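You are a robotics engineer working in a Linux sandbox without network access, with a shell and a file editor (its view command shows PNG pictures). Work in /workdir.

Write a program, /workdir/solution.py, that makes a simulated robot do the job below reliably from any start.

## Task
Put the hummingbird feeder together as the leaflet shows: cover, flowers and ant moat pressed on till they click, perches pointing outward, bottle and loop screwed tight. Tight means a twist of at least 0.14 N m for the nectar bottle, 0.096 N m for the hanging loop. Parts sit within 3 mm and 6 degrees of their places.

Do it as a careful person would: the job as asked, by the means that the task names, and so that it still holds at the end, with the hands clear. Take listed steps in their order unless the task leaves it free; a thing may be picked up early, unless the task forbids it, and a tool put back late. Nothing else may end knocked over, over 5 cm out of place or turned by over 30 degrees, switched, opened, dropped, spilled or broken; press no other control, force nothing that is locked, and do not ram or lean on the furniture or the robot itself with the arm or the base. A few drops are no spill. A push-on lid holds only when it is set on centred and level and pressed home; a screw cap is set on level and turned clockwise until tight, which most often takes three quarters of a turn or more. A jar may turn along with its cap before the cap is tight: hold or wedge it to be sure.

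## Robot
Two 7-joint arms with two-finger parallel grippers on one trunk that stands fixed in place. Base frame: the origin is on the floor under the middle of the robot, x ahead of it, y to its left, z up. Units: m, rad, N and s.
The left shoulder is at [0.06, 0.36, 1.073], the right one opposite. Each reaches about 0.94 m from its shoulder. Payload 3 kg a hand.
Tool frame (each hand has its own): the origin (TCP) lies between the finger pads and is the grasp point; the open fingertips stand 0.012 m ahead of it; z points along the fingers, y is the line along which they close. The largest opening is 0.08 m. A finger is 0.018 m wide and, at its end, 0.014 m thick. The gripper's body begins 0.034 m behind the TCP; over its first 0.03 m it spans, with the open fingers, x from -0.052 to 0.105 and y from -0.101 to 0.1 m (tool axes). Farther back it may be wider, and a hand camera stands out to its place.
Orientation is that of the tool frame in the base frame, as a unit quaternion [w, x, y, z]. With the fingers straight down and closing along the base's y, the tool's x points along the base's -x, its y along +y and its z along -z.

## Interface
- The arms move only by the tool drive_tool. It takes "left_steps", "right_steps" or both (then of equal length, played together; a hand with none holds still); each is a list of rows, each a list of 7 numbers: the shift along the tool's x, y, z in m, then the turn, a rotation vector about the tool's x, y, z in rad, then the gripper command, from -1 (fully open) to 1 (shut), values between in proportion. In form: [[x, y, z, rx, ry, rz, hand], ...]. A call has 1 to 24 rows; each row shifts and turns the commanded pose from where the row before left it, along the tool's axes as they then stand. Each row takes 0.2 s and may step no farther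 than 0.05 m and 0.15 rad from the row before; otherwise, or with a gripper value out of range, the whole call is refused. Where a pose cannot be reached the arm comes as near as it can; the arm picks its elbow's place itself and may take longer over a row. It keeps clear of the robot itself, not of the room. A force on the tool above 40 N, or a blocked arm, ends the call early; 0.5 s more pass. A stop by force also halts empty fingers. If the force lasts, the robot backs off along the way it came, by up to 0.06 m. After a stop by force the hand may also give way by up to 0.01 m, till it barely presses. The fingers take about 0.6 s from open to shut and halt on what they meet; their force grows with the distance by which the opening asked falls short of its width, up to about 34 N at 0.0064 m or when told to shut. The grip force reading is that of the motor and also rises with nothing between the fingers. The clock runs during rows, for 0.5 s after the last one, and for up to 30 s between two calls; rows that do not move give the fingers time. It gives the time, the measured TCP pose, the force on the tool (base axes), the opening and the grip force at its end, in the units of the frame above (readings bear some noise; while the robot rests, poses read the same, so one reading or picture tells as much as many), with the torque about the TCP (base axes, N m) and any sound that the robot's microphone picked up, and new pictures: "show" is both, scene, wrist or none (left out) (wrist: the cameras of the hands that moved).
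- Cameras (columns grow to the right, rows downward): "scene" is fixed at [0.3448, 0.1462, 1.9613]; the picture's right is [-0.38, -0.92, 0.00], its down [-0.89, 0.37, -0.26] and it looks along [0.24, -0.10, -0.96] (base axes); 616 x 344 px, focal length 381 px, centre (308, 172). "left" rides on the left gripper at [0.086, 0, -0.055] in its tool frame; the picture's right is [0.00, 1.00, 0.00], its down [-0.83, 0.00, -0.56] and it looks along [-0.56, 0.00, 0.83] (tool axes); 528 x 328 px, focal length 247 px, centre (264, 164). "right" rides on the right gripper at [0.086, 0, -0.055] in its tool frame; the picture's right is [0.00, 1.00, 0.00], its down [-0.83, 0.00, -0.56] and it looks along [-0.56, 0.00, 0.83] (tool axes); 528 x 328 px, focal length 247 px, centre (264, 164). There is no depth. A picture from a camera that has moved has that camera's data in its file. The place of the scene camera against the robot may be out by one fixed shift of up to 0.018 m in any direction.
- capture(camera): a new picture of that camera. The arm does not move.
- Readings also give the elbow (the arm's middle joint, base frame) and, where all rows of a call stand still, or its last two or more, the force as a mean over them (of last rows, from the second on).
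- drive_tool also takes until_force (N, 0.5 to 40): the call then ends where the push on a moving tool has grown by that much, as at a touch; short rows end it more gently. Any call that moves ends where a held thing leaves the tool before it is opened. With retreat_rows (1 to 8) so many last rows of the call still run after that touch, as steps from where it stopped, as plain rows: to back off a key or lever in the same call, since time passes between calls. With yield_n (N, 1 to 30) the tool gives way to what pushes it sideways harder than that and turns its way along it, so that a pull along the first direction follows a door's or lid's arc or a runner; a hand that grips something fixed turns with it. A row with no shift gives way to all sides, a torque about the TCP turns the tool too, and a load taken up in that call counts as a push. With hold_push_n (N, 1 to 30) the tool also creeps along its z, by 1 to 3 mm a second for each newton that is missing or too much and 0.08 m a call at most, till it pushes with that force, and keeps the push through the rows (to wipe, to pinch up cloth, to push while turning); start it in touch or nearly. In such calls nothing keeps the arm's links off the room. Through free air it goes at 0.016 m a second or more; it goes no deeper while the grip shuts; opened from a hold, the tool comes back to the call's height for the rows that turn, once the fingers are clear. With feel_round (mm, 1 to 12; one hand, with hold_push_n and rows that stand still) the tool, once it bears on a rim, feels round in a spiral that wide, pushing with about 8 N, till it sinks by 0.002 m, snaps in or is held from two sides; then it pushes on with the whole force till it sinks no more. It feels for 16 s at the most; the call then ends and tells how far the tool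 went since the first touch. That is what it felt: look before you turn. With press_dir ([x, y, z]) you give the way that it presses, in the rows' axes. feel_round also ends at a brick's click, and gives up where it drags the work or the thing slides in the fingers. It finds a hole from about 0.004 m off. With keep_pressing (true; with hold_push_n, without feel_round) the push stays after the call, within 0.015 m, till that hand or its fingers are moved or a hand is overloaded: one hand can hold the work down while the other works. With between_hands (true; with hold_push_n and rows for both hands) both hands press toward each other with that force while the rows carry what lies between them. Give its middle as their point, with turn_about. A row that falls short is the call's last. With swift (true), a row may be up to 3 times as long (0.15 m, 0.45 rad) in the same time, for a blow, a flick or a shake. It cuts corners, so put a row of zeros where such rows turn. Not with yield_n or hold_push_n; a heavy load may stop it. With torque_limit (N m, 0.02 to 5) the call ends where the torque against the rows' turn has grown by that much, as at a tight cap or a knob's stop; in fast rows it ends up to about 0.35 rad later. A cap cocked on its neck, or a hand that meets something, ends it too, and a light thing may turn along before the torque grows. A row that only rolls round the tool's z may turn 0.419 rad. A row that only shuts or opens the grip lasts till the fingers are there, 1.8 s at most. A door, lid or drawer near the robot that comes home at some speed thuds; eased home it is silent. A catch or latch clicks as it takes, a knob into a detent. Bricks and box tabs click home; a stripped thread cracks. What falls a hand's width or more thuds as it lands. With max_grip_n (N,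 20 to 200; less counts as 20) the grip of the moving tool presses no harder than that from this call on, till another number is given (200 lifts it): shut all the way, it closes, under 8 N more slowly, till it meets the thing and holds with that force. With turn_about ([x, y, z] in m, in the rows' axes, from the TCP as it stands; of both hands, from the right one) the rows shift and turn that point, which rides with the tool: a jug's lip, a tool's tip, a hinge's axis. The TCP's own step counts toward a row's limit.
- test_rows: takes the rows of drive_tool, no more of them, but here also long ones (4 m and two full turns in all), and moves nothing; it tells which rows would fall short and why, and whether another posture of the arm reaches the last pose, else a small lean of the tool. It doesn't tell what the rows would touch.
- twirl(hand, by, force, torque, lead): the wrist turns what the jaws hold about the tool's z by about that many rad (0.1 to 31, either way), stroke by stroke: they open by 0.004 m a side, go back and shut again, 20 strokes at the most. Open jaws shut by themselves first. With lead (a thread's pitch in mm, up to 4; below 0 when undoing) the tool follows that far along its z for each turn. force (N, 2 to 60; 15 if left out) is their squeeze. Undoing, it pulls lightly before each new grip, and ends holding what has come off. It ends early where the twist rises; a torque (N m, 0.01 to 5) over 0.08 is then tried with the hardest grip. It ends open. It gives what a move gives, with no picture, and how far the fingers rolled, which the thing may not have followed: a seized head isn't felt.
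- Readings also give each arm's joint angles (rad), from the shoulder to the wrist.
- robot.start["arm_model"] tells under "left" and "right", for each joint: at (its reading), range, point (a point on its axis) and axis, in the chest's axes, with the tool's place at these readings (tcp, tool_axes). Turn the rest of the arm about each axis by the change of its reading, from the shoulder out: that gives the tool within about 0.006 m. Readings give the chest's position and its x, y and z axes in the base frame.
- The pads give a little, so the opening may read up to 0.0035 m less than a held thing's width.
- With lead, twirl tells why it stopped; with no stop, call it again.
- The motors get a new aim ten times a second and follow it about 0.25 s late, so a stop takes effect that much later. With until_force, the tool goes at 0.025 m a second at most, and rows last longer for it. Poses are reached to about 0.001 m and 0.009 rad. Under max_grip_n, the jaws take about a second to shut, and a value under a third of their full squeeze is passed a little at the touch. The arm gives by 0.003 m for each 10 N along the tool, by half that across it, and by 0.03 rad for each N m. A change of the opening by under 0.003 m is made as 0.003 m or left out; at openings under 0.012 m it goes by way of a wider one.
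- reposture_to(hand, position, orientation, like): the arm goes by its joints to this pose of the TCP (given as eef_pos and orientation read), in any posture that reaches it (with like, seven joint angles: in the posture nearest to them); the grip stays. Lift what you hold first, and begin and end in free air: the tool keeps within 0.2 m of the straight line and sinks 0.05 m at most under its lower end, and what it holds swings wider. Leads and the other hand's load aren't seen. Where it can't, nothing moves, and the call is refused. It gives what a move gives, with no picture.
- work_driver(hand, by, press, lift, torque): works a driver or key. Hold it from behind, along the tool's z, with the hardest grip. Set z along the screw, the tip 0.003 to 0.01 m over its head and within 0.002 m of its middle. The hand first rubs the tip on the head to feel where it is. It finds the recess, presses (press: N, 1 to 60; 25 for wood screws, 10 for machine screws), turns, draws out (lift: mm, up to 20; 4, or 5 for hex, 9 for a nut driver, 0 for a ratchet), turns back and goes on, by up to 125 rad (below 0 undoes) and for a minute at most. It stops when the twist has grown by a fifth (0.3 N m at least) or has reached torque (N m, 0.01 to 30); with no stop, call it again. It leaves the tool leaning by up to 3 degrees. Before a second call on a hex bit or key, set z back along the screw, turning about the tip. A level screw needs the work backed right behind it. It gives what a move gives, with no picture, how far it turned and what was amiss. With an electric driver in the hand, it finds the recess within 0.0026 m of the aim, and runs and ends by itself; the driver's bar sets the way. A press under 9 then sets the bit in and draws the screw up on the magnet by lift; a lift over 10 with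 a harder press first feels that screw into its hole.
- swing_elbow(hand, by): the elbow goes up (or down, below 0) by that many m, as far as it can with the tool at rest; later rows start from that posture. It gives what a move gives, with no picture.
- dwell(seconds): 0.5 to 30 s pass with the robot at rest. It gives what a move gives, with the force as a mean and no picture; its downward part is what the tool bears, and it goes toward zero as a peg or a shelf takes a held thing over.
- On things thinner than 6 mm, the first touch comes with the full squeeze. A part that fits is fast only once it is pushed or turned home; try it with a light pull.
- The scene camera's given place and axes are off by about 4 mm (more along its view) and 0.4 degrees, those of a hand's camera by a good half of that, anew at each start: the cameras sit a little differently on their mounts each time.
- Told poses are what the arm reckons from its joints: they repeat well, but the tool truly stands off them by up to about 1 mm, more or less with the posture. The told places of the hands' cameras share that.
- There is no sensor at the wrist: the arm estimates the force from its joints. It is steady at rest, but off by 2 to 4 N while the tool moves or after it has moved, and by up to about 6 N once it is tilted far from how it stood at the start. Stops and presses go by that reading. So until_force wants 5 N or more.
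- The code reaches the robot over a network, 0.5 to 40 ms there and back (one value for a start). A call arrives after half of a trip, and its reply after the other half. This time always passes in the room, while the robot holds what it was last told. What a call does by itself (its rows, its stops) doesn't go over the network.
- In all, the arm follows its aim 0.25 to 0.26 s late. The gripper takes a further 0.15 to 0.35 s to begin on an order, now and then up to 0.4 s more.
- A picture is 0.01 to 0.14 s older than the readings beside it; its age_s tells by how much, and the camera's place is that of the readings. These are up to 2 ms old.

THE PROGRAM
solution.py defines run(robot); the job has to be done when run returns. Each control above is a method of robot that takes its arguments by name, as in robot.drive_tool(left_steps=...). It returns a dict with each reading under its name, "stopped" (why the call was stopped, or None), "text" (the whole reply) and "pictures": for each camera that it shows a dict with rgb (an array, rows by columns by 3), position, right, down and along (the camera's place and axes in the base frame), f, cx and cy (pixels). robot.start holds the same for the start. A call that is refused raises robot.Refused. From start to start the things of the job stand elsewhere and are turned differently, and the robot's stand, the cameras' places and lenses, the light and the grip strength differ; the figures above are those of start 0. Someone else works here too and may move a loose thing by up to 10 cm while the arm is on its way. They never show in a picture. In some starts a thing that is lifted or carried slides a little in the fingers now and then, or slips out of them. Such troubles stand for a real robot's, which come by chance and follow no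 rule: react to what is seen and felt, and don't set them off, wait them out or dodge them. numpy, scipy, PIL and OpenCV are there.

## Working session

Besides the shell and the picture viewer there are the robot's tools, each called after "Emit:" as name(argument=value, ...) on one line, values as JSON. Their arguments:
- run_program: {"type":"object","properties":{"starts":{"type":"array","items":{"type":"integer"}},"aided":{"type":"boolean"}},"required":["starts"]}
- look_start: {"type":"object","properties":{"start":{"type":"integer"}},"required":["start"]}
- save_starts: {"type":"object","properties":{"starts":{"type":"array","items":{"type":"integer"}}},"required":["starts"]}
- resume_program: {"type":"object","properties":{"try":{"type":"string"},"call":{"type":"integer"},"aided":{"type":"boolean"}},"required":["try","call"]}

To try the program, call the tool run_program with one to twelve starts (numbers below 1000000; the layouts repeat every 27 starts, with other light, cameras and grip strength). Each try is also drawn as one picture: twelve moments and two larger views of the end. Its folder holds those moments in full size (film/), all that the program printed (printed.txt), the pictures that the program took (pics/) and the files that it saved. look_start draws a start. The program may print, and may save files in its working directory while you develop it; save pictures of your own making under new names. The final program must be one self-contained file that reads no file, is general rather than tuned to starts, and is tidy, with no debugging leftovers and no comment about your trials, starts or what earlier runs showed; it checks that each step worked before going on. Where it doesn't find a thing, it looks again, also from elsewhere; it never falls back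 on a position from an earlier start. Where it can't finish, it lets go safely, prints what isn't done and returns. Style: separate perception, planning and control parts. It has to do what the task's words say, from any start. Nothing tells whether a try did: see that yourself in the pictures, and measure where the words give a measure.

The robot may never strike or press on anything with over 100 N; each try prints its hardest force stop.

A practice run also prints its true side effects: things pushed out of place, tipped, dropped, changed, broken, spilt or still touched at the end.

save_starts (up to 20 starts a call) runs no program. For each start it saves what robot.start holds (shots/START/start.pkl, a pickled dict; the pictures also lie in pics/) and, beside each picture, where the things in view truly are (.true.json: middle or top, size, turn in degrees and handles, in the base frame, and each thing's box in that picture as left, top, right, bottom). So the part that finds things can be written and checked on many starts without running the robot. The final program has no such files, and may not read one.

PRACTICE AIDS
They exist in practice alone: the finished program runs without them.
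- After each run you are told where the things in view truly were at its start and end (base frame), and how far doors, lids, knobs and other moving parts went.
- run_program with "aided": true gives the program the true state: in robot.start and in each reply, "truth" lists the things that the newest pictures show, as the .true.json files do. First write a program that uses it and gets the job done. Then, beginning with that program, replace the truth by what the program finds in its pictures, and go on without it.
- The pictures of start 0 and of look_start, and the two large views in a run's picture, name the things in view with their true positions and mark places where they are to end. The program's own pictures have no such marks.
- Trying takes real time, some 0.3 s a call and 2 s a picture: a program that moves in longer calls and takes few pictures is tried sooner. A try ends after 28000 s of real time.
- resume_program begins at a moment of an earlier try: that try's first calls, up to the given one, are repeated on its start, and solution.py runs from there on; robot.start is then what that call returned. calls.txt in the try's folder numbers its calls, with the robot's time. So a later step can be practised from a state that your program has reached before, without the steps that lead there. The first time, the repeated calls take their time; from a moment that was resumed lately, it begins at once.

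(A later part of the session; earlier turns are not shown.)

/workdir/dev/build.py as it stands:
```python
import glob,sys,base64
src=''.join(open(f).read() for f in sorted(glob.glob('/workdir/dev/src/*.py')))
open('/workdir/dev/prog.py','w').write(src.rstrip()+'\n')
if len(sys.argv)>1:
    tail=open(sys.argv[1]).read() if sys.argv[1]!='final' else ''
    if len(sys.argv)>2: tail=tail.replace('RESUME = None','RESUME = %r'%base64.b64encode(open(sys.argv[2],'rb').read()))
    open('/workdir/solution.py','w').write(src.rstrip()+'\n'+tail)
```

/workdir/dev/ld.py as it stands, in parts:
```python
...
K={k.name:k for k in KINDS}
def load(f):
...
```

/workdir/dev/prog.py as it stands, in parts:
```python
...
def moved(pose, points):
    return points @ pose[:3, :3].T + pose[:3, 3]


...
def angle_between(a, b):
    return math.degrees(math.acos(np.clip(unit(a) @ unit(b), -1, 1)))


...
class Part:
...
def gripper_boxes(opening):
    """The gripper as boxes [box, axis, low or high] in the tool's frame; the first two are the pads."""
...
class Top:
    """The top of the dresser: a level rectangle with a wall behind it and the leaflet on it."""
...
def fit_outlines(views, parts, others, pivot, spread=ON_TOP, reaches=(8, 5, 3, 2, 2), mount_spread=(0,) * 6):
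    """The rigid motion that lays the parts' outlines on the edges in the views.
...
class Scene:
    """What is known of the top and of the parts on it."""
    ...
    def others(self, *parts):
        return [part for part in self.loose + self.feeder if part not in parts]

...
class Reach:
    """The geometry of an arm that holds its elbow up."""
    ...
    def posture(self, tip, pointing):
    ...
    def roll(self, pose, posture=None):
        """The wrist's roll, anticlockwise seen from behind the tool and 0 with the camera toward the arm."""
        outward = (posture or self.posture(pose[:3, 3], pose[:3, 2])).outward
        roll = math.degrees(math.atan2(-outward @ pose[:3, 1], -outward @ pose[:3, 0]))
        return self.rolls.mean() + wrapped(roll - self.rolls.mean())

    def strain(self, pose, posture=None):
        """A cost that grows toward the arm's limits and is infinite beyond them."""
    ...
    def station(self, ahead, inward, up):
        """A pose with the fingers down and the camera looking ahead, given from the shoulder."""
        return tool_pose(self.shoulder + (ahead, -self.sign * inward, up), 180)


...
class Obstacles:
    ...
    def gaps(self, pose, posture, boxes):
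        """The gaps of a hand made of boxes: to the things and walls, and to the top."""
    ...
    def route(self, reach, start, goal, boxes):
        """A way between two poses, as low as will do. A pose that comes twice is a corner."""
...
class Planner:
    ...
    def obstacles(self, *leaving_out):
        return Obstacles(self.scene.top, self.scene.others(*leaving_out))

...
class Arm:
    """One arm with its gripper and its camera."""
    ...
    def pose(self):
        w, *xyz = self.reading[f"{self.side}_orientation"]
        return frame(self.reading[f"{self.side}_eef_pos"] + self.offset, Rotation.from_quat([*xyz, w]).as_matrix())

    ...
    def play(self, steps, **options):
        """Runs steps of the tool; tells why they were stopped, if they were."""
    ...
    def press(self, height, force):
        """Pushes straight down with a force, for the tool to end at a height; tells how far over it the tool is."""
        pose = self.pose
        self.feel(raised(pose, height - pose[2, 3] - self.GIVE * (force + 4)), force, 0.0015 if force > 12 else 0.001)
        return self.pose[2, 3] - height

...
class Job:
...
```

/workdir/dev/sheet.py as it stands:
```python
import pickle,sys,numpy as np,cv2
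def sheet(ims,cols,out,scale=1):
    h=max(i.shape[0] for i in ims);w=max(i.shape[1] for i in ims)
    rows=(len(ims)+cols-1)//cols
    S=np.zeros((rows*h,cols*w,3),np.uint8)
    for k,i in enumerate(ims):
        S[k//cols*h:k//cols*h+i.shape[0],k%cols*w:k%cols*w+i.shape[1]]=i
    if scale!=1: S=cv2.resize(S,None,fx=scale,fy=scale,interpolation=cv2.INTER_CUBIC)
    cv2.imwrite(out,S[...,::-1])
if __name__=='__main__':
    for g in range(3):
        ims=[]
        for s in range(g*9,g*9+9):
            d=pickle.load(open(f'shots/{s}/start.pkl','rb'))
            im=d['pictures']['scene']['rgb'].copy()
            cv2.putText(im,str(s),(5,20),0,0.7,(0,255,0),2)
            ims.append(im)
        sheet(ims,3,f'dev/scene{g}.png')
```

```bash
cd /workdir/dev; cat x1.py; cat ld.py; cat verdict.py; cat t6.py; cat crop.py
```

```text
import time
def run(robot):
    side = 'left' if robot.start['left_gripper_force'] > 10 else 'right'
    arm = Arm(robot, side); arm.opening = 0
    def truth():
        T = robot.capture(camera='scene')['truth']
        return [(t['name'].split()[-1], t['centre'], t['tilt']) for t in T if t['name'].split()[-1] in ('bottle', 'cover')]
    def feel(tag, R=3, F=10):
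        p0, c0 = arm.pose, arm.reading['clock']
        arm.play([Arm.STILL] * 2, hold_push_n=F, feel_round=R, press_dir=[float(v) for v in -arm.pose[2, :3]])
        extra = [l for l in arm.reading['text'].split('\n') if not l.startswith(('clock', 'left_', 'right_', 'chest', 'left joints', 'right joints'))]
        print(tag, ((arm.pose - p0)[:3, 3] * 1e3).round(1), 'F', arm.reading[side + '_wrist_force'], 'dt %.1f' % (arm.reading['clock'] - c0), [e[:230] for e in extra], truth())
    print(truth()); rim = arm.pose
    feel('first')
    hole = arm.pose
    arm.play(arm.steps([raised(hole, 0.02)])); print('after 20 mm lift', ((arm.pose - hole)[:3, 3] * 1e3).round(1))
    for off in ((1, 0), (0, 1), (-1, 0), (0, -1), (2, 0), (0, -2.5)):
        t = shifted(frame((*hole[:2, 3], rim[2, 3]), rim[:3, :3]), (off[0] / 1e3, off[1] / 1e3, 0))
        arm.follow([raised(t, 0.006)], exact=True)
        h = arm.press(rim[2, 3] - 0.008, 6); print(off, 'press6 %.1f' % (h * 1e3))
        if h > 0.004: feel(off)
        if arm.pose[2, 3] < rim[2, 3] - 0.005: hole = arm.pose
        arm.play(arm.steps([raised(arm.pose, 0.02)]))
import sys,glob,pickle,time; sys.path.insert(0,'/workdir/dev')
from prog import *
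from sheet import sheet
K={k.name:k for k in KINDS}
def load(f):
    objs,truth=pickle.load(open(f,'rb')); out=[]; scene=None
    for o in objs:
        if isinstance(o,tuple) and o[0]=='scene':
            scene=Scene(Top(*o[1])); scene.loose=[Part(K[n],p) for n,p in o[2]]; scene.feeder=[Part(K[n],p) for n,p in o[3]]; scene.site=o[4]; o=scene
        elif isinstance(o,tuple) and o[0]=='view':
            v=View(cv2.imdecode(o[7],1),o[2],o[3]+0.5,o[4],o[5]); v.white=o[6]; o=v
        elif isinstance(o,tuple) and o[0]=='part':
            o=next(p for p in scene.loose+scene.feeder if p.kind.name==o[1] and np.allclose(p.pose,o[2]))
        out.append(o)
    return out,truth
def overlay(v,parts,scale=2):
    im=cv2.resize(v.rgb,None,fx=scale,fy=scale,interpolation=cv2.INTER_CUBIC); im=(255*(im/255.)**0.75).astype(np.uint8)
    for p in parts:
        solids=p.solids()
        for col in {s.colour for s in solids if s.sharp}:
            try: _,px,_=outline(v,[s for s in solids if s.colour==col])
            except Exception: continue
            for q in (px*scale+(scale-1)/2).round().astype(int)[::2]:
                if 0<=q[0]<im.shape[1] and 0<=q[1]<im.shape[0]: im[q[1],q[0]]=(0,255,255)
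    return im
if __name__=='__main__':
    run=sys.argv[1]; ims=[]; scale=2 if len(sys.argv)<5 else 1
    for n in sys.argv[2:]:
        for f in sorted(glob.glob(f'/workdir/runs/{run}/d{int(n):04d}_*.pkl'))[-1:]:
            o,t=load(f); ims+=[overlay(v,o[0].feeder+o[0].loose,scale) for v in o if isinstance(v,View)]
    sheet(ims,1 if scale==2 and len(ims)<3 else 2,'/workdir/dev/a.png',1 if len(ims)<7 else 0.5 if scale==2 else 1)
"""usage: verdict.py RUN...  short account of tries from their logs"""
import sys,glob,re
for run in sys.argv[1:]:
    for d in sorted(glob.glob(f'/workdir/runs/{run}*')):
        try: L=open(d+'/log.txt').read().split('\n')
        except OSError: continue
        moves=' '.join('%s%s%s'%(m[1][0].upper(),m[2][:3],'>' if m[3]=='seat' else '~') for l in L if (m:=re.search(r'MOVE (\w+) (\w+) (\w+)',l)))
        print(d.split('/')[-1],moves,'| held',sum(' held ' in l for l in L))
        last=None
        for l in L:
            if ('!' in l and ' advance' not in l) or 'DONE' in l or 'GAVE' in l or ('text' in l and l.count('snap')==0) or 'elbow' in l:
                key=l.split(']',1)[1][:14]
                if key!=last: print('    ',l[:210])
                last=key
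import sys,time,pickle,json,glob; sys.path.insert(0,'/workdir/dev')
from t1 import *
import os; QUICK=os.environ.get('Q')
def layout(s):
    st=pickle.load(open(f'/workdir/shots/{s}/start.pkl','rb')); T={}
    for f in glob.glob(f'/workdir/shots/{s}/pics/*.true.json'):
        for t in json.load(open(f))['things']: T[(t['name'],tuple(t['centre']))]=t
    T=list(T.values()); L=[t['centre'] for t in T if 'leaflet' in t['name']]
    L=np.array(L[0] if L else {3:(0.87,0.06,0),5:(0.92,0.16,0),17:(0.92,0.06,0)}[s])*(1,1,0)+0.885*Z
    leaf=L+np.array([(-0.097,-0.214,0),(-0.097,0.214,0),(0.1,0.214,0.27),(0.1,-0.214,0.27)])
    sc=Scene(Top(frame(L+(-0.307,-0.683 if s not in(17,22) else -0.66,0)),0.42,0.905,leaf))
    for t in T:
        a=truth_foot(t)
        if a: sc.loose.append(Part(a[0],frame((*a[1][:2],0.885))@turn(Z,a[2])@a[0].rest))
    return st,sc
def simulate(s,sc,st,verbose=False):
    R=[Reach(st,h) for h in ('left','right')]; pl=Planner(sc,R); t0=time.time(); pl.works_out=(lambda site:True) if QUICK else pl.works_out; sc.site=pl.choose_site(); log=[]
    at={r:r.station(0.36,-0.05,0.09) for r in R}; worst=0
    for kind in KINDS:
        while sc.lying(kind):
            t=time.time()
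            try: m=pl.next_move(kind)
            except Trouble as e: log.append('FAIL '+str(e)); print(s,sc.site[:2].round(2),' '.join(log)); return False
            worst=max(worst,time.time()-t)
            log.append('%s%s%s%.1f'%(m.reach.side[0].upper(),m.part.kind.name[:3],'>' if m.seated else '~',m.cost))
            g=m.part.pose@m.grasp.pose; boxes=gripper_boxes(m.grasp.opening); pts=moved(inverse(m.grasp.pose),m.part.kind.points)
            try:
                pl.obstacles().route(m.reach,at[m.reach],backed(g,0.075),boxes)
                pl.obstacles(m.part).route(m.reach,raised(g,0.02),raised(m.goal@m.grasp.pose,0.055),np.r_[boxes,[np.c_[pts.min(0),pts.max(0)]]])
            except Trouble as e: log.append('NOROUTE')
            at[m.reach]=backed(m.goal@m.grasp.pose,0.05); m.part.pose=m.goal
            if m.seated: sc.loose.remove(m.part); sc.feeder.append(m.part)
            if len(log)>35: print(s,'LOOPING',log); return False
    print(s,sc.site[:2].round(2),[r.side[0] for r in pl.serving(sc.site)],' '.join(log),'| %.0fs %.1f'%(time.time()-t0,worst),flush=True); return True
if __name__=='__main__':
    for s in map(int,sys.argv[1:]): st,sc=layout(s); simulate(s,sc,st)
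from ld import *
# usage: crop.py run:call[:tag] ...   zoom on the part of each dump
ims=[]
for a in sys.argv[1:]:
    run,n,*tag=a.split(':'); f=sorted(glob.glob(f'/workdir/runs/{run}/d{int(n):04d}_{tag[0] if tag else "*"}.pkl'))[-1]
    o,t=load(f); v=o[1]; p=o[2]; px=v.project(moved(p.pose,p.kind.points)); c=(px.min(0)+px.max(0))/2; half=min(max(np.ptp(px,axis=0).max()*0.65,50),164)
    im=overlay(v,[p],3); lo=((c-half)*3).astype(int)
    ims.append(cv2.warpAffine(im,np.array([[1,0,-lo[0]],[0,1,-lo[1]]],np.float32)*(330/(6*half)),(330,330),flags=cv2.INTER_AREA) if half<70 else cv2.resize(cv2.warpAffine(cv2.dilate(im,np.ones((2,2))),np.array([[1,0,-lo[0]],[0,1,-lo[1]]],np.float32),(int(6*half),)*2),(330,330),interpolation=cv2.INTER_AREA))
sheet(ims,4,'/workdir/dev/a.png')
```

```bash
cd /workdir/dev; grep -n "" ../runs/026_start3/log.txt | sed -n '/\[255\]/,/\[300\]/p' | cut -c1-200 | head -70; sed -n 270,285p ../runs/026_start3/calls.txt | cut -c1-200
```

```text
77:[255]   press 6 4.7 False
78:[256]   press 9 -0.8 False
79:[257]    text ['heard: snap']
80:[257]   press 14 -0.3 True
81:[261]  feeder cover turn 1.1 [ 0.76   -0.3273  0.906 ] err [ 0.  -1.3  0. ] yaw 0.1 tilt 0/0 0.65/229
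82:[261]  confirm err [ 0.3 -0.6 -0.3] yaw 0.3 tilt 0/0 rel -13.8 0.93/76
83:[261] MOVE right flower seat cost 1.2 [0.658 0.121] -> [ 0.714 -0.327] pitch 10 t608
84:[263]  measure err [ 1.  -1.6 -0.8] yaw -0.1 tilt 0/0 0.93/88
85:[272]  held [ 1.9 -0.4  0.1] [0.  0.1 0. ] w 0.0241 err [-0.3 -1.2 -0.7] yaw 7.2 tilt 0/0 0.62/88
86:[272]  feeder cover turn 0.2 [ 0.7597 -0.3276  0.906 ] err [-0.3 -1.6  0. ] yaw 0.3 tilt 0/0 0.75/202
87:[277]   press 6 5.4 False
88:[278]   press 9 5.1 False
89:[280]  held [ 0.   0.3 -0.4] [-0.1  0.   0. ] w 0.0241 err [-0.3 -0.9 -0.5] yaw 6.0 tilt 0/1 0.55/91
90:[280]  feeder cover turn 0.1 [ 0.7599 -0.3269  0.906 ] err [-0.1 -0.9  0. ] yaw 0.4 tilt 0/0 0.75/175
91:[283]   press 6 5.6 False
92:[284]   press 9 5.4 False
93:[286]  held [ 0.5  0.  -0.3] [-0.   0.1  0. ] w 0.0241 err [-0.3 -1.2 -0.2] yaw 6.5 tilt 0/1 0.66/87
94:[286]  feeder cover turn -0.0 [ 0.7601 -0.3273  0.906 ] err [ 0.1 -1.3  0. ] yaw 0.3 tilt 0/0 0.75/191
95:[291]   press 6 7.1 False
96:[292]   press 9 6.9 False
97:[294]  held [ 0.6 -0.1 -0.1] [-0.   0.1  0. ] w 0.0241 err [-1.5 -1.1  0.2] yaw 5.5 tilt 0/2 0.68/88
98:[294]  feeder cover turn -0.1 [ 0.76   -0.3271  0.906 ] err [-0.  -1.1  0. ] yaw 0.2 tilt 0/0 0.79/194
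99:[299]   press 6 6.0 False
100:[300]   press 9 5.8 False
270 386.6 s drive_tool
271 389.7 s drive_tool
272 389.7 s capture
273 390.9 s drive_tool
274 391.7 s drive_tool
275 392.4 s drive_tool
276 393.2 s drive_tool
277 395.6 s drive_tool
278 397.4 s drive_tool
279 398.5 s drive_tool
280 398.5 s capture
281 399.8 s drive_tool
282 400.5 s drive_tool
283 403.0 s drive_tool
284 404.9 s drive_tool
285 405.9 s drive_tool
```

```bash
cd /workdir/dev; python verdict.py 026; grep -h "press" ../runs/026_start*/log.txt ../runs/024_start0/log.txt | awk '{print $3,$4,$5}' | tr '\n' ';' | cut -c1-3000
```

```text
026_start1 Rcov~ Rcov~ Rcov~ Rcov~ Rbas> Lper> Rper> Lper> Lper> Lper> Lper> Lper~ Lper> Rcov> Lflo> Lflo> Lflo> Lflo> Lflo> | held 13
     [50]   ! carry_out something is in the way of the cover 
     [128]   ! measure_feeder the feeder is not where it was 0.29/364
     [128]   ! calibrate the feeder is not where it was 
     [128]   ! carry_out the feeder is not where it was 
     [171]    elbow off right [-0.03 -0.12  0.02]
     [195]   ! carry_out the fingers missed the perch 
     [310]    elbow off right [-0.06  0.1   0.03]
     [318]    text ['stops so far: 1, the hardest at 42 N']
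     [318]    elbow off right [-0.06  0.11  0.03]
     [319]    text ['stops so far: 1, the hardest at 42 N']
     [321]    elbow off right [-0.05 -0.14  0.03]
     [322]    text ['stops so far: 1, the hardest at 42 N']
     [405]   ! carry_out the left arm was stopped: stopped in row 10 (left hand): the held thing left the tool; the commanded pose is now the measured one 
     [405] GAVE UP the left arm was stopped: stopped in row 10 (left hand): the held thing left the tool; the commanded pose is now the measured one
     [406]    text ['stops so far: 1, the hardest at 42 N']
026_start2 Rper~ Rper~ Rflo~ Lper~ Lper~ Lcov~ Rbas> Rper> Lper> Lper> Lper> Lper> Lcov> Rflo> Lflo> Lflo> Lflo> Rbot~ Rbot> Rbot> Rmoa~ Rmoa> Rloo~ Rloo> | held 17
     [188]   ! check_load the perch has shifted between the fingers 0.00/37 0.00/37
     [188]   ! carry_out the perch has shifted between the fingers 
     [212]    elbow off right [0.   0.12 0.02]
     [398]    text ['stopped in row 6 (right hand): the held thing left the tool; the commanded pose is now the measured one']
     [398]   ! carry_out the right arm was stopped: stopped in row 6 (right hand): the held thing left the tool; the commanded pose is now the measured one 
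     [686] DONE setbacks 2 t1466
026_start3 Rmoa~ Rmoa~ Rbas> Rper> Rper> Lper~ Rper> Lper~ Rper> Rcov> Rflo> Rflo> Rflo> | held 17
     [349]   ! carry_out the flower does not go on 
     [365] GAVE UP there is no clear way for the arm
026_start4 Rcov~ Rcov~ Rbas> Lper> Lper> Lper> Lper> Lper> Lper~ Lper> Rcov> Lflo> Lflo> Lflo> Lflo> Rbot~ Rbot> Rbot> Rbot> Rbot> | held 29
     [113]   ! check_load the perch has shifted between the fingers 0.39/41 0.43/44
     [113]   ! carry_out the perch has shifted between the fingers 
     [346]   ! measure the bottle is not where it was 0.44/405
     [346]   ! carry_out the bottle is not where it was 
     [349]    elbow off right [-0.01  0.17  0.04]
     [455]   ! carry_out the bottle does not go on 
     [461]    elbow off right [-0.02  0.21  0.06]
     [567]   ! carry_out the bottle does not go on 
     [567] GAVE UP the bottle does not go on
     [569]    elbow off right [ 0.01 -0.12  0.03]
6 0.2 False;9 0.1 False;6 0.2 False;9 0.1 False;6 10.9 False;9 -0.2 False;9 -0.2 False;6 -0.4 False;9 -0.4 False;6 -1.3 False;14 0.8 False;22 0.4 False;30 -0.7 True;6 -0.5 False;14 -0.4 True;6 -0.7 False;14 -0.2 True;6 4.6 False;9 4.3 False;6 -0.2 False;14 -0.2 True;6 0.4 False;9 0.4 False;6 15.0 False;9 15.0 False;6 16.0 False;9 16.0 False;6 0.5 False;9 0.3 False;6 0.6 False;9 0.6 False;6 -0.2 False;9 -0.2 False;6 -1.6 False;14 -0.0 False;22 -0.9 True;6 -1.1 False;14 -0.7 True;6 -0.7 False;14 -0.2 True;6 4.8 False;9 -1.5 False;14 -0.8 True;6 -0.7 False;14 -0.4 True;6 -0.6 False;9 -0.6 False;6 0.2 False;14 1.3 False;22 -0.0 True;6 0.4 False;9 0.1 False;6 -0.1 False;9 -0.1 False;6 -0.1 False;9 -0.2 False;6 -0.3 False;9 -0.4 False;6 11.3 False;9 0.2 False;9 0.1 False;6 -1.5 False;14 0.4 False;22 -0.6 True;6 4.2 False;9 -1.2 False;14 -0.6 True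;6 4.7 False;9 -0.8 False;14 -0.3 True;6 5.4 False;9 5.1 False;6 5.6 False;9 5.4 False;6 7.1 False;9 6.9 False;6 6.0 False;9 5.8 False;6 6.1 False;9 5.9 False;6 7.6 False;9 7.3 False;6 6.5 False;9 5.7 False;6 6.1 False;9 5.8 False;6 7.9 False;9 7.9 False;6 7.5 False;9 7.5 False;6 11.3 False;9 -1.0 False;9 -1.0 False;6 11.3 False;9 -0.0 False;9 -0.3 False;6 0.3 False;9 0.3 False;6 0.5 False;9 0.5 False;6 -1.4 False;14 0.5 False;22 -0.6 True;6 -0.4 False;14 0.0 True;6 6.2 False;9 -0.2 False;14 0.6 True;6 4.2 False;9 -0.9 False;14 -0.4 True;6 -0.3 False;14 0.1 True;6 7.6 False;9 7.6 False;6 8.1 False;9 8.0 False;6 8.3 False;9 8.2 False;6 8.3 False;9 8.2 False;6 8.5 False;9 8.4 False;6 8.5 False;9 8.5 False;6 8.9 False;9 8.8 False;6 8.6 False;9 8.6 False;6 7.9 False;9 7.8 False;6 8.6 False;9 8.5 False;6 7.1 False;9 7.1 False;6 8.1 False;9 8.1 False;6 8.3 False;9 8.2 False;6 8.4 False;9 8.3 False;6 8.3 False;9 8.3 False;6 8.4 False;9 8.4 False;6 8.6 False;9 8.5 False;6 8.6 False;9 8.5 False;6 8.9 False;9 8.8 False;6 9.1 False;9 9.0 False;grep: ../runs/024_start0/log.txt: No such file or directory
```

```bash
cd /workdir/dev; cat > x2.py <<'EOF'


import time
def run(robot):
    side = 'left' if robot.start['left_gripper_force'] > 10 else 'right'
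    arm = Arm(robot, side); arm.opening = 0
    def truth():
        T = robot.capture(camera='scene')['truth']
        return [(t['name'].split()[-1], t['centre'], t['tilt']) for t in T if t['name'].split()[-1] in ('cover',) or 'flower' in t['name']]
    def feel(tag, R=3, F=10):
        p0, c0 = arm.pose, arm.reading['clock']
        arm.play([Arm.STILL] * 2, hold_push_n=F, feel_round=R, press_dir=[float(v) for v in -arm.pose[2, :3]])
        extra = [l for l in arm.reading['text'].split('\n') if not l.startswith(('clock', 'left_', 'right_', 'chest', 'left joints', 'right joints'))]
        print(tag, ((arm.pose - p0)[:3, 3] * 1e3).round(1), 'F', arm.reading[side + '_wrist_force'], 'dt %.1f' % (arm.reading['clock'] - c0), [e[:330] for e in extra], truth())
    print(truth()); rim = arm.pose
    feel('first')
    for f in (14, 22):
        if not arm.clicked:
            print(f, arm.press(rim[2, 3] - 0.0066, f), arm.clicked, arm.reading[side + '_wrist_force'])
    print(truth())
EOF
python build.py x2.py
```

```text
(no output)
```

Emit:
resume_program(try="026_start3", call=278, aided=true)

```text
start 3: the program ran to its end; ended at 401 s after 4 calls; force stops 0; side effects: feeder flower3 is still touched; picture: runs/028_start3/film.png
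truly, at the start (base frame, m): feeder base middle [0.882, -0.287, 0.898], turned 146.0 degrees; feeder perch middle [0.602, -0.306, 0.893], turned -78.0 degrees; feeder perch middle [0.71, 0.06, 0.893], turned 136.0 degrees; feeder perch middle [0.74, 0.185, 0.893], turned 179.0 degrees; feeder perch middle [0.642, 0.198, 0.893], turned 126.0 degrees; feeder cover middle [0.665, -0.143, 0.898], turned 87.0 degrees; feeder flower middle [0.685, -0.007, 0.892], turned -34.0 degrees; feeder flower middle [0.617, -0.016, 0.892], turned 168.0 degrees; feeder flower middle [0.657, 0.122, 0.892], turned 19.0 degrees; feeder flower middle [0.651, 0.263, 0.892], turned -79.0 degrees; nectar bottle middle [0.817, -0.488, 0.913], turned -95.0 degrees; ant moat middle [0.674, -0.356, 0.902], turned -149.0 degrees; hanging loop middle [0.691, -0.505, 0.893], turned 145.0 degrees
truly, at the end (base frame, m): feeder base middle [0.761, -0.327, 0.898], turned 179.0 degrees; feeder perch middle [0.676, -0.326, 0.899], turned 179.0 degrees; feeder perch middle [0.76, -0.412, 0.899], turned -91.0 degrees; feeder perch middle [0.845, -0.328, 0.899], turned 0.0 degrees; feeder perch middle [0.762, -0.243, 0.899], turned 89.0 degrees; feeder cover middle [0.761, -0.327, 0.92], turned 91.0 degrees; feeder flower middle [0.761, -0.373, 0.923], turned 20.0 degrees; feeder flower middle [0.76, -0.281, 0.923], turned -125.0 degrees; feeder flower middle [0.714, -0.328, 0.923], turned 85.0 degrees; feeder flower middle [0.651, 0.263, 0.892], turned -79.0 degrees; nectar bottle middle [0.817, -0.488, 0.913], turned -95.0 degrees; ant moat middle [0.623, -0.46, 0.902], turned -91.0 degrees; hanging loop middle [0.691, -0.505, 0.893], turned 145.0 degrees; gift tag drawer middle [0.708, -0.393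, 0.754], slid to 0.0 (shut 0.0, open 0.28); streamer drawer middle [0.708, -0.393, 0.602], slid to 0.0 (shut 0.0, open 0.28); feeder leaflet middle [0.87, 0.06, 1.018], turned -90.0 degrees
truly, parts that move: ribbon drawer slides from 0 (shut) to 280 (open) mm: 0 at the start, 0 to 0 on the way, 0 at the end; gift tag drawer slides from 0 (shut) to 280 (open) mm: 0 at the start, 0 to 0 on the way, 0 at the end; streamer drawer slides from 0 (shut) to 280 (open) mm: 0 at the start, 0 to 0 on the way, 0 at the end; balloon drawer slides from 0 (shut) to 280 (open) mm: 0 at the start, 0 to 0 on the way, 0 at the end
[('cover', [0.76, -0.326, 0.92], 0), ('flower', [0.76, -0.372, 0.923], 0), ('flower', [0.76, -0.279, 0.923], 0), ('flower', [0.714, -0.326, 0.93], 1), ('flower', [0.651, 0.263, 0.892], 0)]
first [-0.3 -1.8 -6.7] F [-0.3, 0.4, 0.3] dt 3.1 ['the right tool went since the first touch: [-0.0005, -0.0017, -0.0067]', 'heard: snap', 'stopped in row 2 (right hand): it sank and bears again, or is held from two sides; the commanded pose is now the measured one'] [('cover', [0.761, -0.327, 0.92], 0), ('flower', [0.761, -0.373, 0.923], 0), ('flower', [0.76, -0.281, 0.923], 0), ('flower', [0.714, -0.328, 0.923], 0), ('flower', [0.651, 0.263, 0.892], 0)]
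[('cover', [0.761, -0.327, 0.92], 0), ('flower', [0.761, -0.373, 0.923], 0), ('flower', [0.76, -0.281, 0.923], 0), ('flower', [0.714, -0.328, 0.923], 0), ('flower', [0.651, 0.263, 0.892], 0)]
```

```bash
cd /workdir/dev; cat > h2.py <<'EOF'
from ld import *
import re
def terr(part,truth):
    T=[t for t in truth if part.kind.name in t['name']]
    if not T: return None,None
    c=moved(part.pose,(part.kind.points.min(0)+part.kind.points.max(0))/2); t=min(T,key=lambda t:np.linalg.norm(c-t['centre']))
    return (c-t['centre'])*1e3,t
if __name__=='__main__':
  for run in sys.argv[1:]:
    prev=None
    for f in sorted(glob.glob(f'/workdir/runs/{run}*/d*_held.pkl')):
        (sc,v,p,tool),truth=load(f); n=int(f[-13:-9])
        if prev and 0<n-prev[0]<10 and prev[1] is p.kind: prev=(n,p.kind); continue
        prev=(n,p.kind)
        e0,t=terr(p,truth); out=[]
        for spread,reaches in (((0.001, 0.0003, 0.0006, 0.004, 0.01, 0.004), (4, 3, 2, 2)),((0.005, 0.001, 0.005, 0.02, 0.2, 0.15), (16, 12, 8, 5, 3, 2, 2))):
            fit=fit_outlines([v],[p],sc.others(p),tool,spread,reaches); q=Part(p.kind,fit.motion@p.pose)
            out.append('%.2f/%d %s t%.0f'%(fit.support,fit.points,terr(q,truth)[0].round(1) if t else '',angle_between(q.pose[:3,2],Z)))
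        print(f.split('/')[-2][-6:],n,p.kind.name[:4],e0.round(1) if t else '','t%d'%t['tilt'] if t else '','|',' | '.join(out))
EOF
OMP_NUM_THREADS=1 python h2.py 026
```

```text
start1 160 perc [-0.2  0.7  1. ] t0 | 1.00/35 [-0.1  1.3  1.1] t0 | 1.00/52 [-0.3  1.1  1.2] t1
start1 228 perc [-0.2  0.3  0.7] t0 | 0.57/35 [-0.3  0.4  0.6] t1 | 0.60/35 [-0.5  0.3  0.7] t2
start1 249 perc [-1.5 -1.1  0.8] t0 | 1.00/34 [-1.1 -1.2  0.9] t0 | 1.00/34 [-1.2 -1.2  1. ] t0
start1 287 perc [-1.5 -0.3  1.4] t0 | 1.00/34 [-1.4  0.4  1.2] t0 | 1.00/34 [-1.4  0.2  1. ] t0
start1 309 cove [0.  0.7 1.7] t0 | 1.00/111 [-0.2  0.7  2.1] t1 | 1.00/111 [-0.2  0.8  2.1] t1
start1 332 flow [-2.1 -1.4  1.5] t0 | 0.84/96 [-2.7 -0.4  1.7] t0 | 0.98/94 [-3.6 -0.1  2.4] t0
start1 355 flow [-1.7 -0.4  1.6] t0 | 0.99/91 [-2.1  0.1  1.8] t0 | 1.00/90 [-2.6  0.1  2.2] t0
start1 375 flow [0.1 0.1 1.7] t0 | 0.99/85 [0.  0.9 2.3] t0 | 0.99/85 [-0.3  1.8  3.3] t1
start2 150 perc [-0.8 -0.2 -0.9] t0 | 1.00/54 [-0.8 -0.2 -0.8] t0 | 1.00/54 [-0.8 -0.2 -0.8] t0
start2 172 perc [-1.3  0.3  0.2] t0 | 0.32/60 [-0.8  0.2 -0.2] t1 | 0.68/56 [-2.7 -0.1  2.7] t1
start2 223 perc [-1.8  0.1 -0.5] t0 | 0.59/61 [-0.8  0.1 -1.2] t1 | 0.67/55 [-2.8 -0.4  1.2] t1
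start2 244 perc [ 0.4 -1.6 -0.9] t1 | 0.86/42 [ 0.4 -1.7 -0.5] t1 | 0.86/42 [ 0.2 -1.3 -0.1] t1
start2 265 perc [-1.   1.3 -1.1] t0 | 0.82/202 [-0.2  0.1 -1.2] t0 | 0.83/203 [-0.1 -0.1 -1.2] t1
start2 287 cove [ 0.7  0.8 -1.9] t0 | 0.99/110 [ 0.5 -0.5 -1.3] t0 | 1.00/110 [ 0.5 -0.5 -1.2] t0
start2 312 flow [-0.4  0.4 -1. ] t0 | 0.97/98 [-0.1 -0.3 -1.4] t0 | 0.99/98 [-0.1 -0.3 -1.4] t0
start2 334 flow [-0.4  1.6 -1.7] t0 | 0.67/100 [-1.4  0.5 -1.4] t0 | 0.98/96 [-2.6 -0.3  0. ] t1
start2 355 flow [-0.  -0.2 -1.2] t0 | 0.75/106 [ 0.4 -1.2 -1.2] t0 | 0.91/106 [ 1.  -1.4 -1.4] t0
start2 377 flow [ 0.1 -1.4 -0.7] t0 | 0.98/101 [ 0.1 -1.4 -0.8] t0 | 0.98/100 [ 0.  -1.6 -0.9] t0
start2 435 bott [-0.9  0.6 -2.6] t0 | 0.88/191 [-0.5  0.5 -1.2] t0 | 0.79/196 [ 1.   2.1 -3. ] t4
start2 539 moat [-0.2  1.6 -1. ] t1 | 0.55/191 [ 1.1 -0.1 -1. ] t1 | 0.66/191 [ 0.7 -0.3 -1.2] t3
start2 581 loop [-0.  -1.1 -1.1] t0 | 0.43/218 [ 0.3 -1.2 -0.8] t0 | 0.56/221 [ 0.8 -0.3 -1.8] t2
start3 81 perc [-1.1 -0.1 -1.1] t0 | 1.00/34 [-0.8 -0.1 -1.3] t0 | 1.00/34 [-0.9 -0.2 -1.3] t0
start3 104 perc [ 0.  -0.3 -1.6] t1 | 1.00/71 [-0.1 -1.5 -1.6] t0 | 1.00/71 [-0.  -1.6 -1.8] t0
start3 145 perc [-0.2  0.7 -1.3] t0 | 1.00/35 [-0.2  0.5 -1.3] t0 | 1.00/35 [-0.1  0.6 -1.4] t1
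start3 184 perc [ 0.1 -0.7 -1.6] t0 | 1.00/34 [ 0.6 -0.7 -1.2] t0 | 1.00/34 [ 0.5 -0.7 -1.2] t0
start3 206 cove [ 0.2 -1.1 -0.2] t1 | 1.00/112 [-0.1 -1.4  0.1] t1 | 1.00/111 [-0.1 -1.4  0.1] t1
start3 228 flow [-0.1 -0.  -0.9] t0 | 0.99/98 [ 0.1  1.  -0.8] t0 | 0.97/98 [ 0.1  1.7 -1.3] t0
start3 250 flow [-0.3 -0.3 -1. ] t0 | 0.89/75 [-0.  -1.3 -0.9] t0 | 0.96/76 [-0.1 -2.5  0.1] t1
start3 272 flow [ 1.3 -0.2 -0.9] t0 | 0.62/88 [-0.3 -1.2 -0.7] t0 | 0.94/90 [-1.8 -1.7  1.1] t2
start4 91 perc [-1.6 -0.9  2.7] t0 | 0.68/59 [-0.6 -0.9  1.8] t0 | 0.71/59 [-1.6 -0.8  1.3] t0
start4 113 perc [-0.1 -1.7  2.9] t1 | 0.39/41 [-0.1 -1.2  2.8] t1 | 0.61/44 [ 1.4 -0.9  2.9] t3
start4 148 perc [-0.9 -2.8  2.7] t0 | 0.65/55 [-0.9 -2.3  2.4] t1 | 0.60/50 [-0.8 -0.1  1.7] t5
start4 170 perc [ 0.  -0.5  3. ] t0 | 1.00/37 [ 0.4 -0.5  3.3] t1 | 1.00/37 [ 0.4 -0.4  3.3] t0
start4 206 perc [-0.5  0.4  2.9] t0 | 0.71/202 [ 0.5 -0.2  3.2] t0 | 0.78/204 [ 0.8 -0.2  3.3] t1
start4 228 cove [ 0.9 -0.6  9.9] t1 | 0.13/115 [ 0.7 -0.3  9.8] t1 | 1.00/119 [1.  0.1 3.4] t1
start4 252 flow [-0.1  1.1  3.6] t1 | 0.95/105 [0.8 1.1 3.8] t1 | 0.98/107 [0.9 1.1 3.7] t1
start4 272 flow [-0.4  1.5  2.8] t0 | 0.87/106 [0.4 1.4 3.6] t0 | 0.96/106 [0.5 2.8 4.6] t0
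start4 294 flow [0.6 0.2 3.5] t1 | 0.59/101 [ 1.4 -0.5  3.5] t0 | 0.97/98 [ 2.3 -1.   3.8] t1
start4 316 flow [-0.4 -1.5  3.6] t0 | 0.88/93 [ 1.5 -1.6  3.9] t0 | 0.99/93 [ 2.5 -1.4  4.8] t1
start4 379 bott [-0.1  0.8  2.4] t1 | 0.66/205 [-0.1  0.2  3.2] t1 | 0.86/202 [ 1.4 -1.8  3.4] t4
start4 491 bott [-0.6  1.4  2.2] t1 | 0.63/203 [-0.6  0.7  2.4] t1 | 0.87/204 [ 0.7 -1.3  2.9] t4
```

```bash
cd /workdir/dev; tail -12 ../runs/026_start3/log.txt | cut -c1-200; sed -n '349,367p' ../runs/026_start3/calls.txt | tr '\n' ';'; cat ../runs/026_start3/printed.txt | tail; echo; tail -8 ../runs/026_start1/log.txt | cut -c1-220; grep -n -B3 -A6 "left the tool" ../runs/026_start2/log.txt | cut -c1-220 | head -30
```

```text
[332]   press 9 5.8 False
[334]  held [0.1 0.1 0. ] [-0.   0.1  0. ] w 0.0241 err [-1.1 -1.3  0.9] yaw 5.7 tilt 0/2 0.76/87
[334]  feeder cover turn 0.4 [ 0.7625 -0.3265  0.906 ] err [-0.5 -1.5  0. ] yaw 0.3 tilt 0/0 0.71/188
[339]   press 6 7.9 False
[340]   press 9 7.9 False
[342]  held [-0.  0.  0.] [-0.   0.1  0. ] w 0.0241 err [-1.8 -1.3  1. ] yaw 5.1 tilt 0/2 0.78/87
[342]  feeder cover turn -0.4 [ 0.7626 -0.3267  0.906 ] err [-0.4 -1.7  0. ] yaw -0.1 tilt 0/0 0.76/198
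[347]   press 6 7.5 False
[348]   press 9 7.5 False
[349]   ! carry_out the flower does not go on 
[349]   ! advance the flower does not go on 
[365] GAVE UP there is no clear way for the arm
349 473.0 s drive_tool;350 473.7 s drive_tool;351 476.8 s drive_tool;352 481.1 s drive_tool;353 482.3 s drive_tool;354 483.2 s drive_tool;355 487.1 s drive_tool;356 488.1 s drive_tool;357 488.1 s capture;358 488.9 s drive_tool;359 490.6 s drive_tool;360 492.3 s drive_tool;361 492.3 s capture;362 493.1 s drive_tool;363 494.1 s drive_tool;364 495.1 s drive_tool;365 495.1 s capture;366 495.9 s drive_tool;367 497.6 s drive_tool;Setback: the flower does not go on. Looking again.
Setback: there is no clear way for the arm. Looking again.
Setback: there is no clear way for the arm. Looking again.
[365] GAVE UP there is no clear way for the arm

[404]    text ['stops so far: 1, the hardest at 42 N']
[405]    text ['stops so far: 1, the hardest at 42 N', 'stopped in row 10 (left hand): the held thing left the tool; the commanded pose is now the measured one']
[405]   ! carry_out the left arm was stopped: stopped in row 10 (left hand): the held thing left the tool; the commanded pose is now the measured one 
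[405]   ! advance the left arm was stopped: stopped in row 10 (left hand): the held thing left the tool; the commanded pose is now the measured one 
[405] GAVE UP the left arm was stopped: stopped in row 10 (left hand): the held thing left the tool; the commanded pose is now the measured one
[406]    text ['stops so far: 1, the hardest at 42 N']
[407]    text ['stops so far: 1, the hardest at 42 N']
[408]    text ['stops so far: 1, the hardest at 42 N']
117-[387]  confirm err [-0.2 -1.1 -0.3] yaw -2.0 tilt 0/0 rel -36.6 0.84/85
118-[387] MOVE right bottle lay cost 0.5 [ 0.841 -0.341] -> [ 0.784 -0.387] pitch 10 t775
119-[390]  measure err [ 0.3 -0.3 -1.3] yaw -0.7 tilt 90/90 0.48/395
120:[398]    text ['stopped in row 6 (right hand): the held thing left the tool; the commanded pose is now the measured one']
121:[398]   ! carry_out the right arm was stopped: stopped in row 6 (right hand): the held thing left the tool; the commanded pose is now the measured one 
122:[398]   ! advance the right arm was stopped: stopped in row 6 (right hand): the held thing left the tool; the commanded pose is now the measured one 
123-[421]  stock top 0.884 bot[ 0.77 -0.34] moa[ 0.94 -0.22] loo[ 0.81 -0.17] 
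124-[421] MOVE right bottle seat cost 0.1 [ 0.773 -0.342] -> [ 0.653 -0.095] pitch 20 t828
125-[423]  feeder cover turn 0.1 [ 0.6539 -0.0947  0.906 ] err [-0.1 -0.7  0. ] yaw -0.3 tilt 0/0 0.77/540
126-[423] MOVE right bottle seat cost 0.1 [ 0.773 -0.342] -> [ 0.654 -0.095] pitch 20 t838
127-[425]  measure err [ 0.7 -0.5 -1.3] yaw -89.6 tilt 90/90 0.74/341
128-[435]  held [ 1.4 -0.2  0.1] [-0.  -0.5 -0. ] w 0.0548 err [-0.5  0.5 -1.2] yaw -10.3 tilt 0/0 0.88/191
```

```bash
cd /workdir/dev; cat > r1.py <<'EOF'
from ld import *
st=pickle.load(open('/workdir/shots/3/start.pkl','rb'))
d=pickle.load(open('/workdir/runs/026_start3/s0261.pkl','rb'))
s=Scene(Top(*d['top'])); s.loose,s.feeder,s.site=[Part(K[n],p) for n,p in d['loose']],[Part(K[n],p) for n,p in d['feeder']],d['site']
R=[Reach(st,h) for h in ('left','right')]; pl=Planner(s,R); ob=pl.obstacles(); b=gripper_boxes(0.08)
print(s.top.leaflet.round(3))
for r in R:
    S=[r.station(*x) for x in Job.STATIONS+Job.MORE_STATIONS+(Job.PARKING,)]
    print(r.side,[(np.round(ob.gaps(p,r.posture(p[:3,3],p[:3,2]),b),3).tolist(),round(r.strain(p),2),round(r.roll(p))) for p in S], r.rolls)
    for i in range(len(S)):
        for j in range(len(S)):
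            if i!=j:
                try: ob.route(r,S[i],S[j],b)
                except Trouble: print('no',i,j)
EOF
OMP_NUM_THREADS=1 python r1.py
```

```text
[[ 0.766  0.268  0.884]
 [ 0.774 -0.16   0.884]
 [ 0.928 -0.157  1.154]
 [ 0.921  0.271  1.154]]
left [([-0.076, 0.276], 0.0, -5), ([-0.076, 0.316], 0.0, -4), ([0.03, 0.316], 0.0, 19), ([0.03, 0.276], 0.0, 27), ([0.03, 0.336], 0.0, 14), ([-0.156, 0.356], 0.0, -13), ([0.03, 0.326], 0.0, 7), ([0.03, 0.336], 0.0, 35), ([-0.086, 0.266], 0.0, -8)] [-197.00010676  106.9998963 ]
no 0 1
no 1 0
no 1 8
no 8 1
right [([0.03, 0.276], 0.0, 5), ([0.03, 0.316], 0.0, 4), ([0.03, 0.316], 0.0, -19), ([0.03, 0.276], 0.0, -27), ([0.03, 0.336], 0.0, -14), ([0.03, 0.356], 0.0, 13), ([0.03, 0.326], 0.0, -7), ([0.03, 0.336], 0.0, -35), ([0.03, 0.266], 0.0, 8)] [-106.9998963   197.00010676]
```

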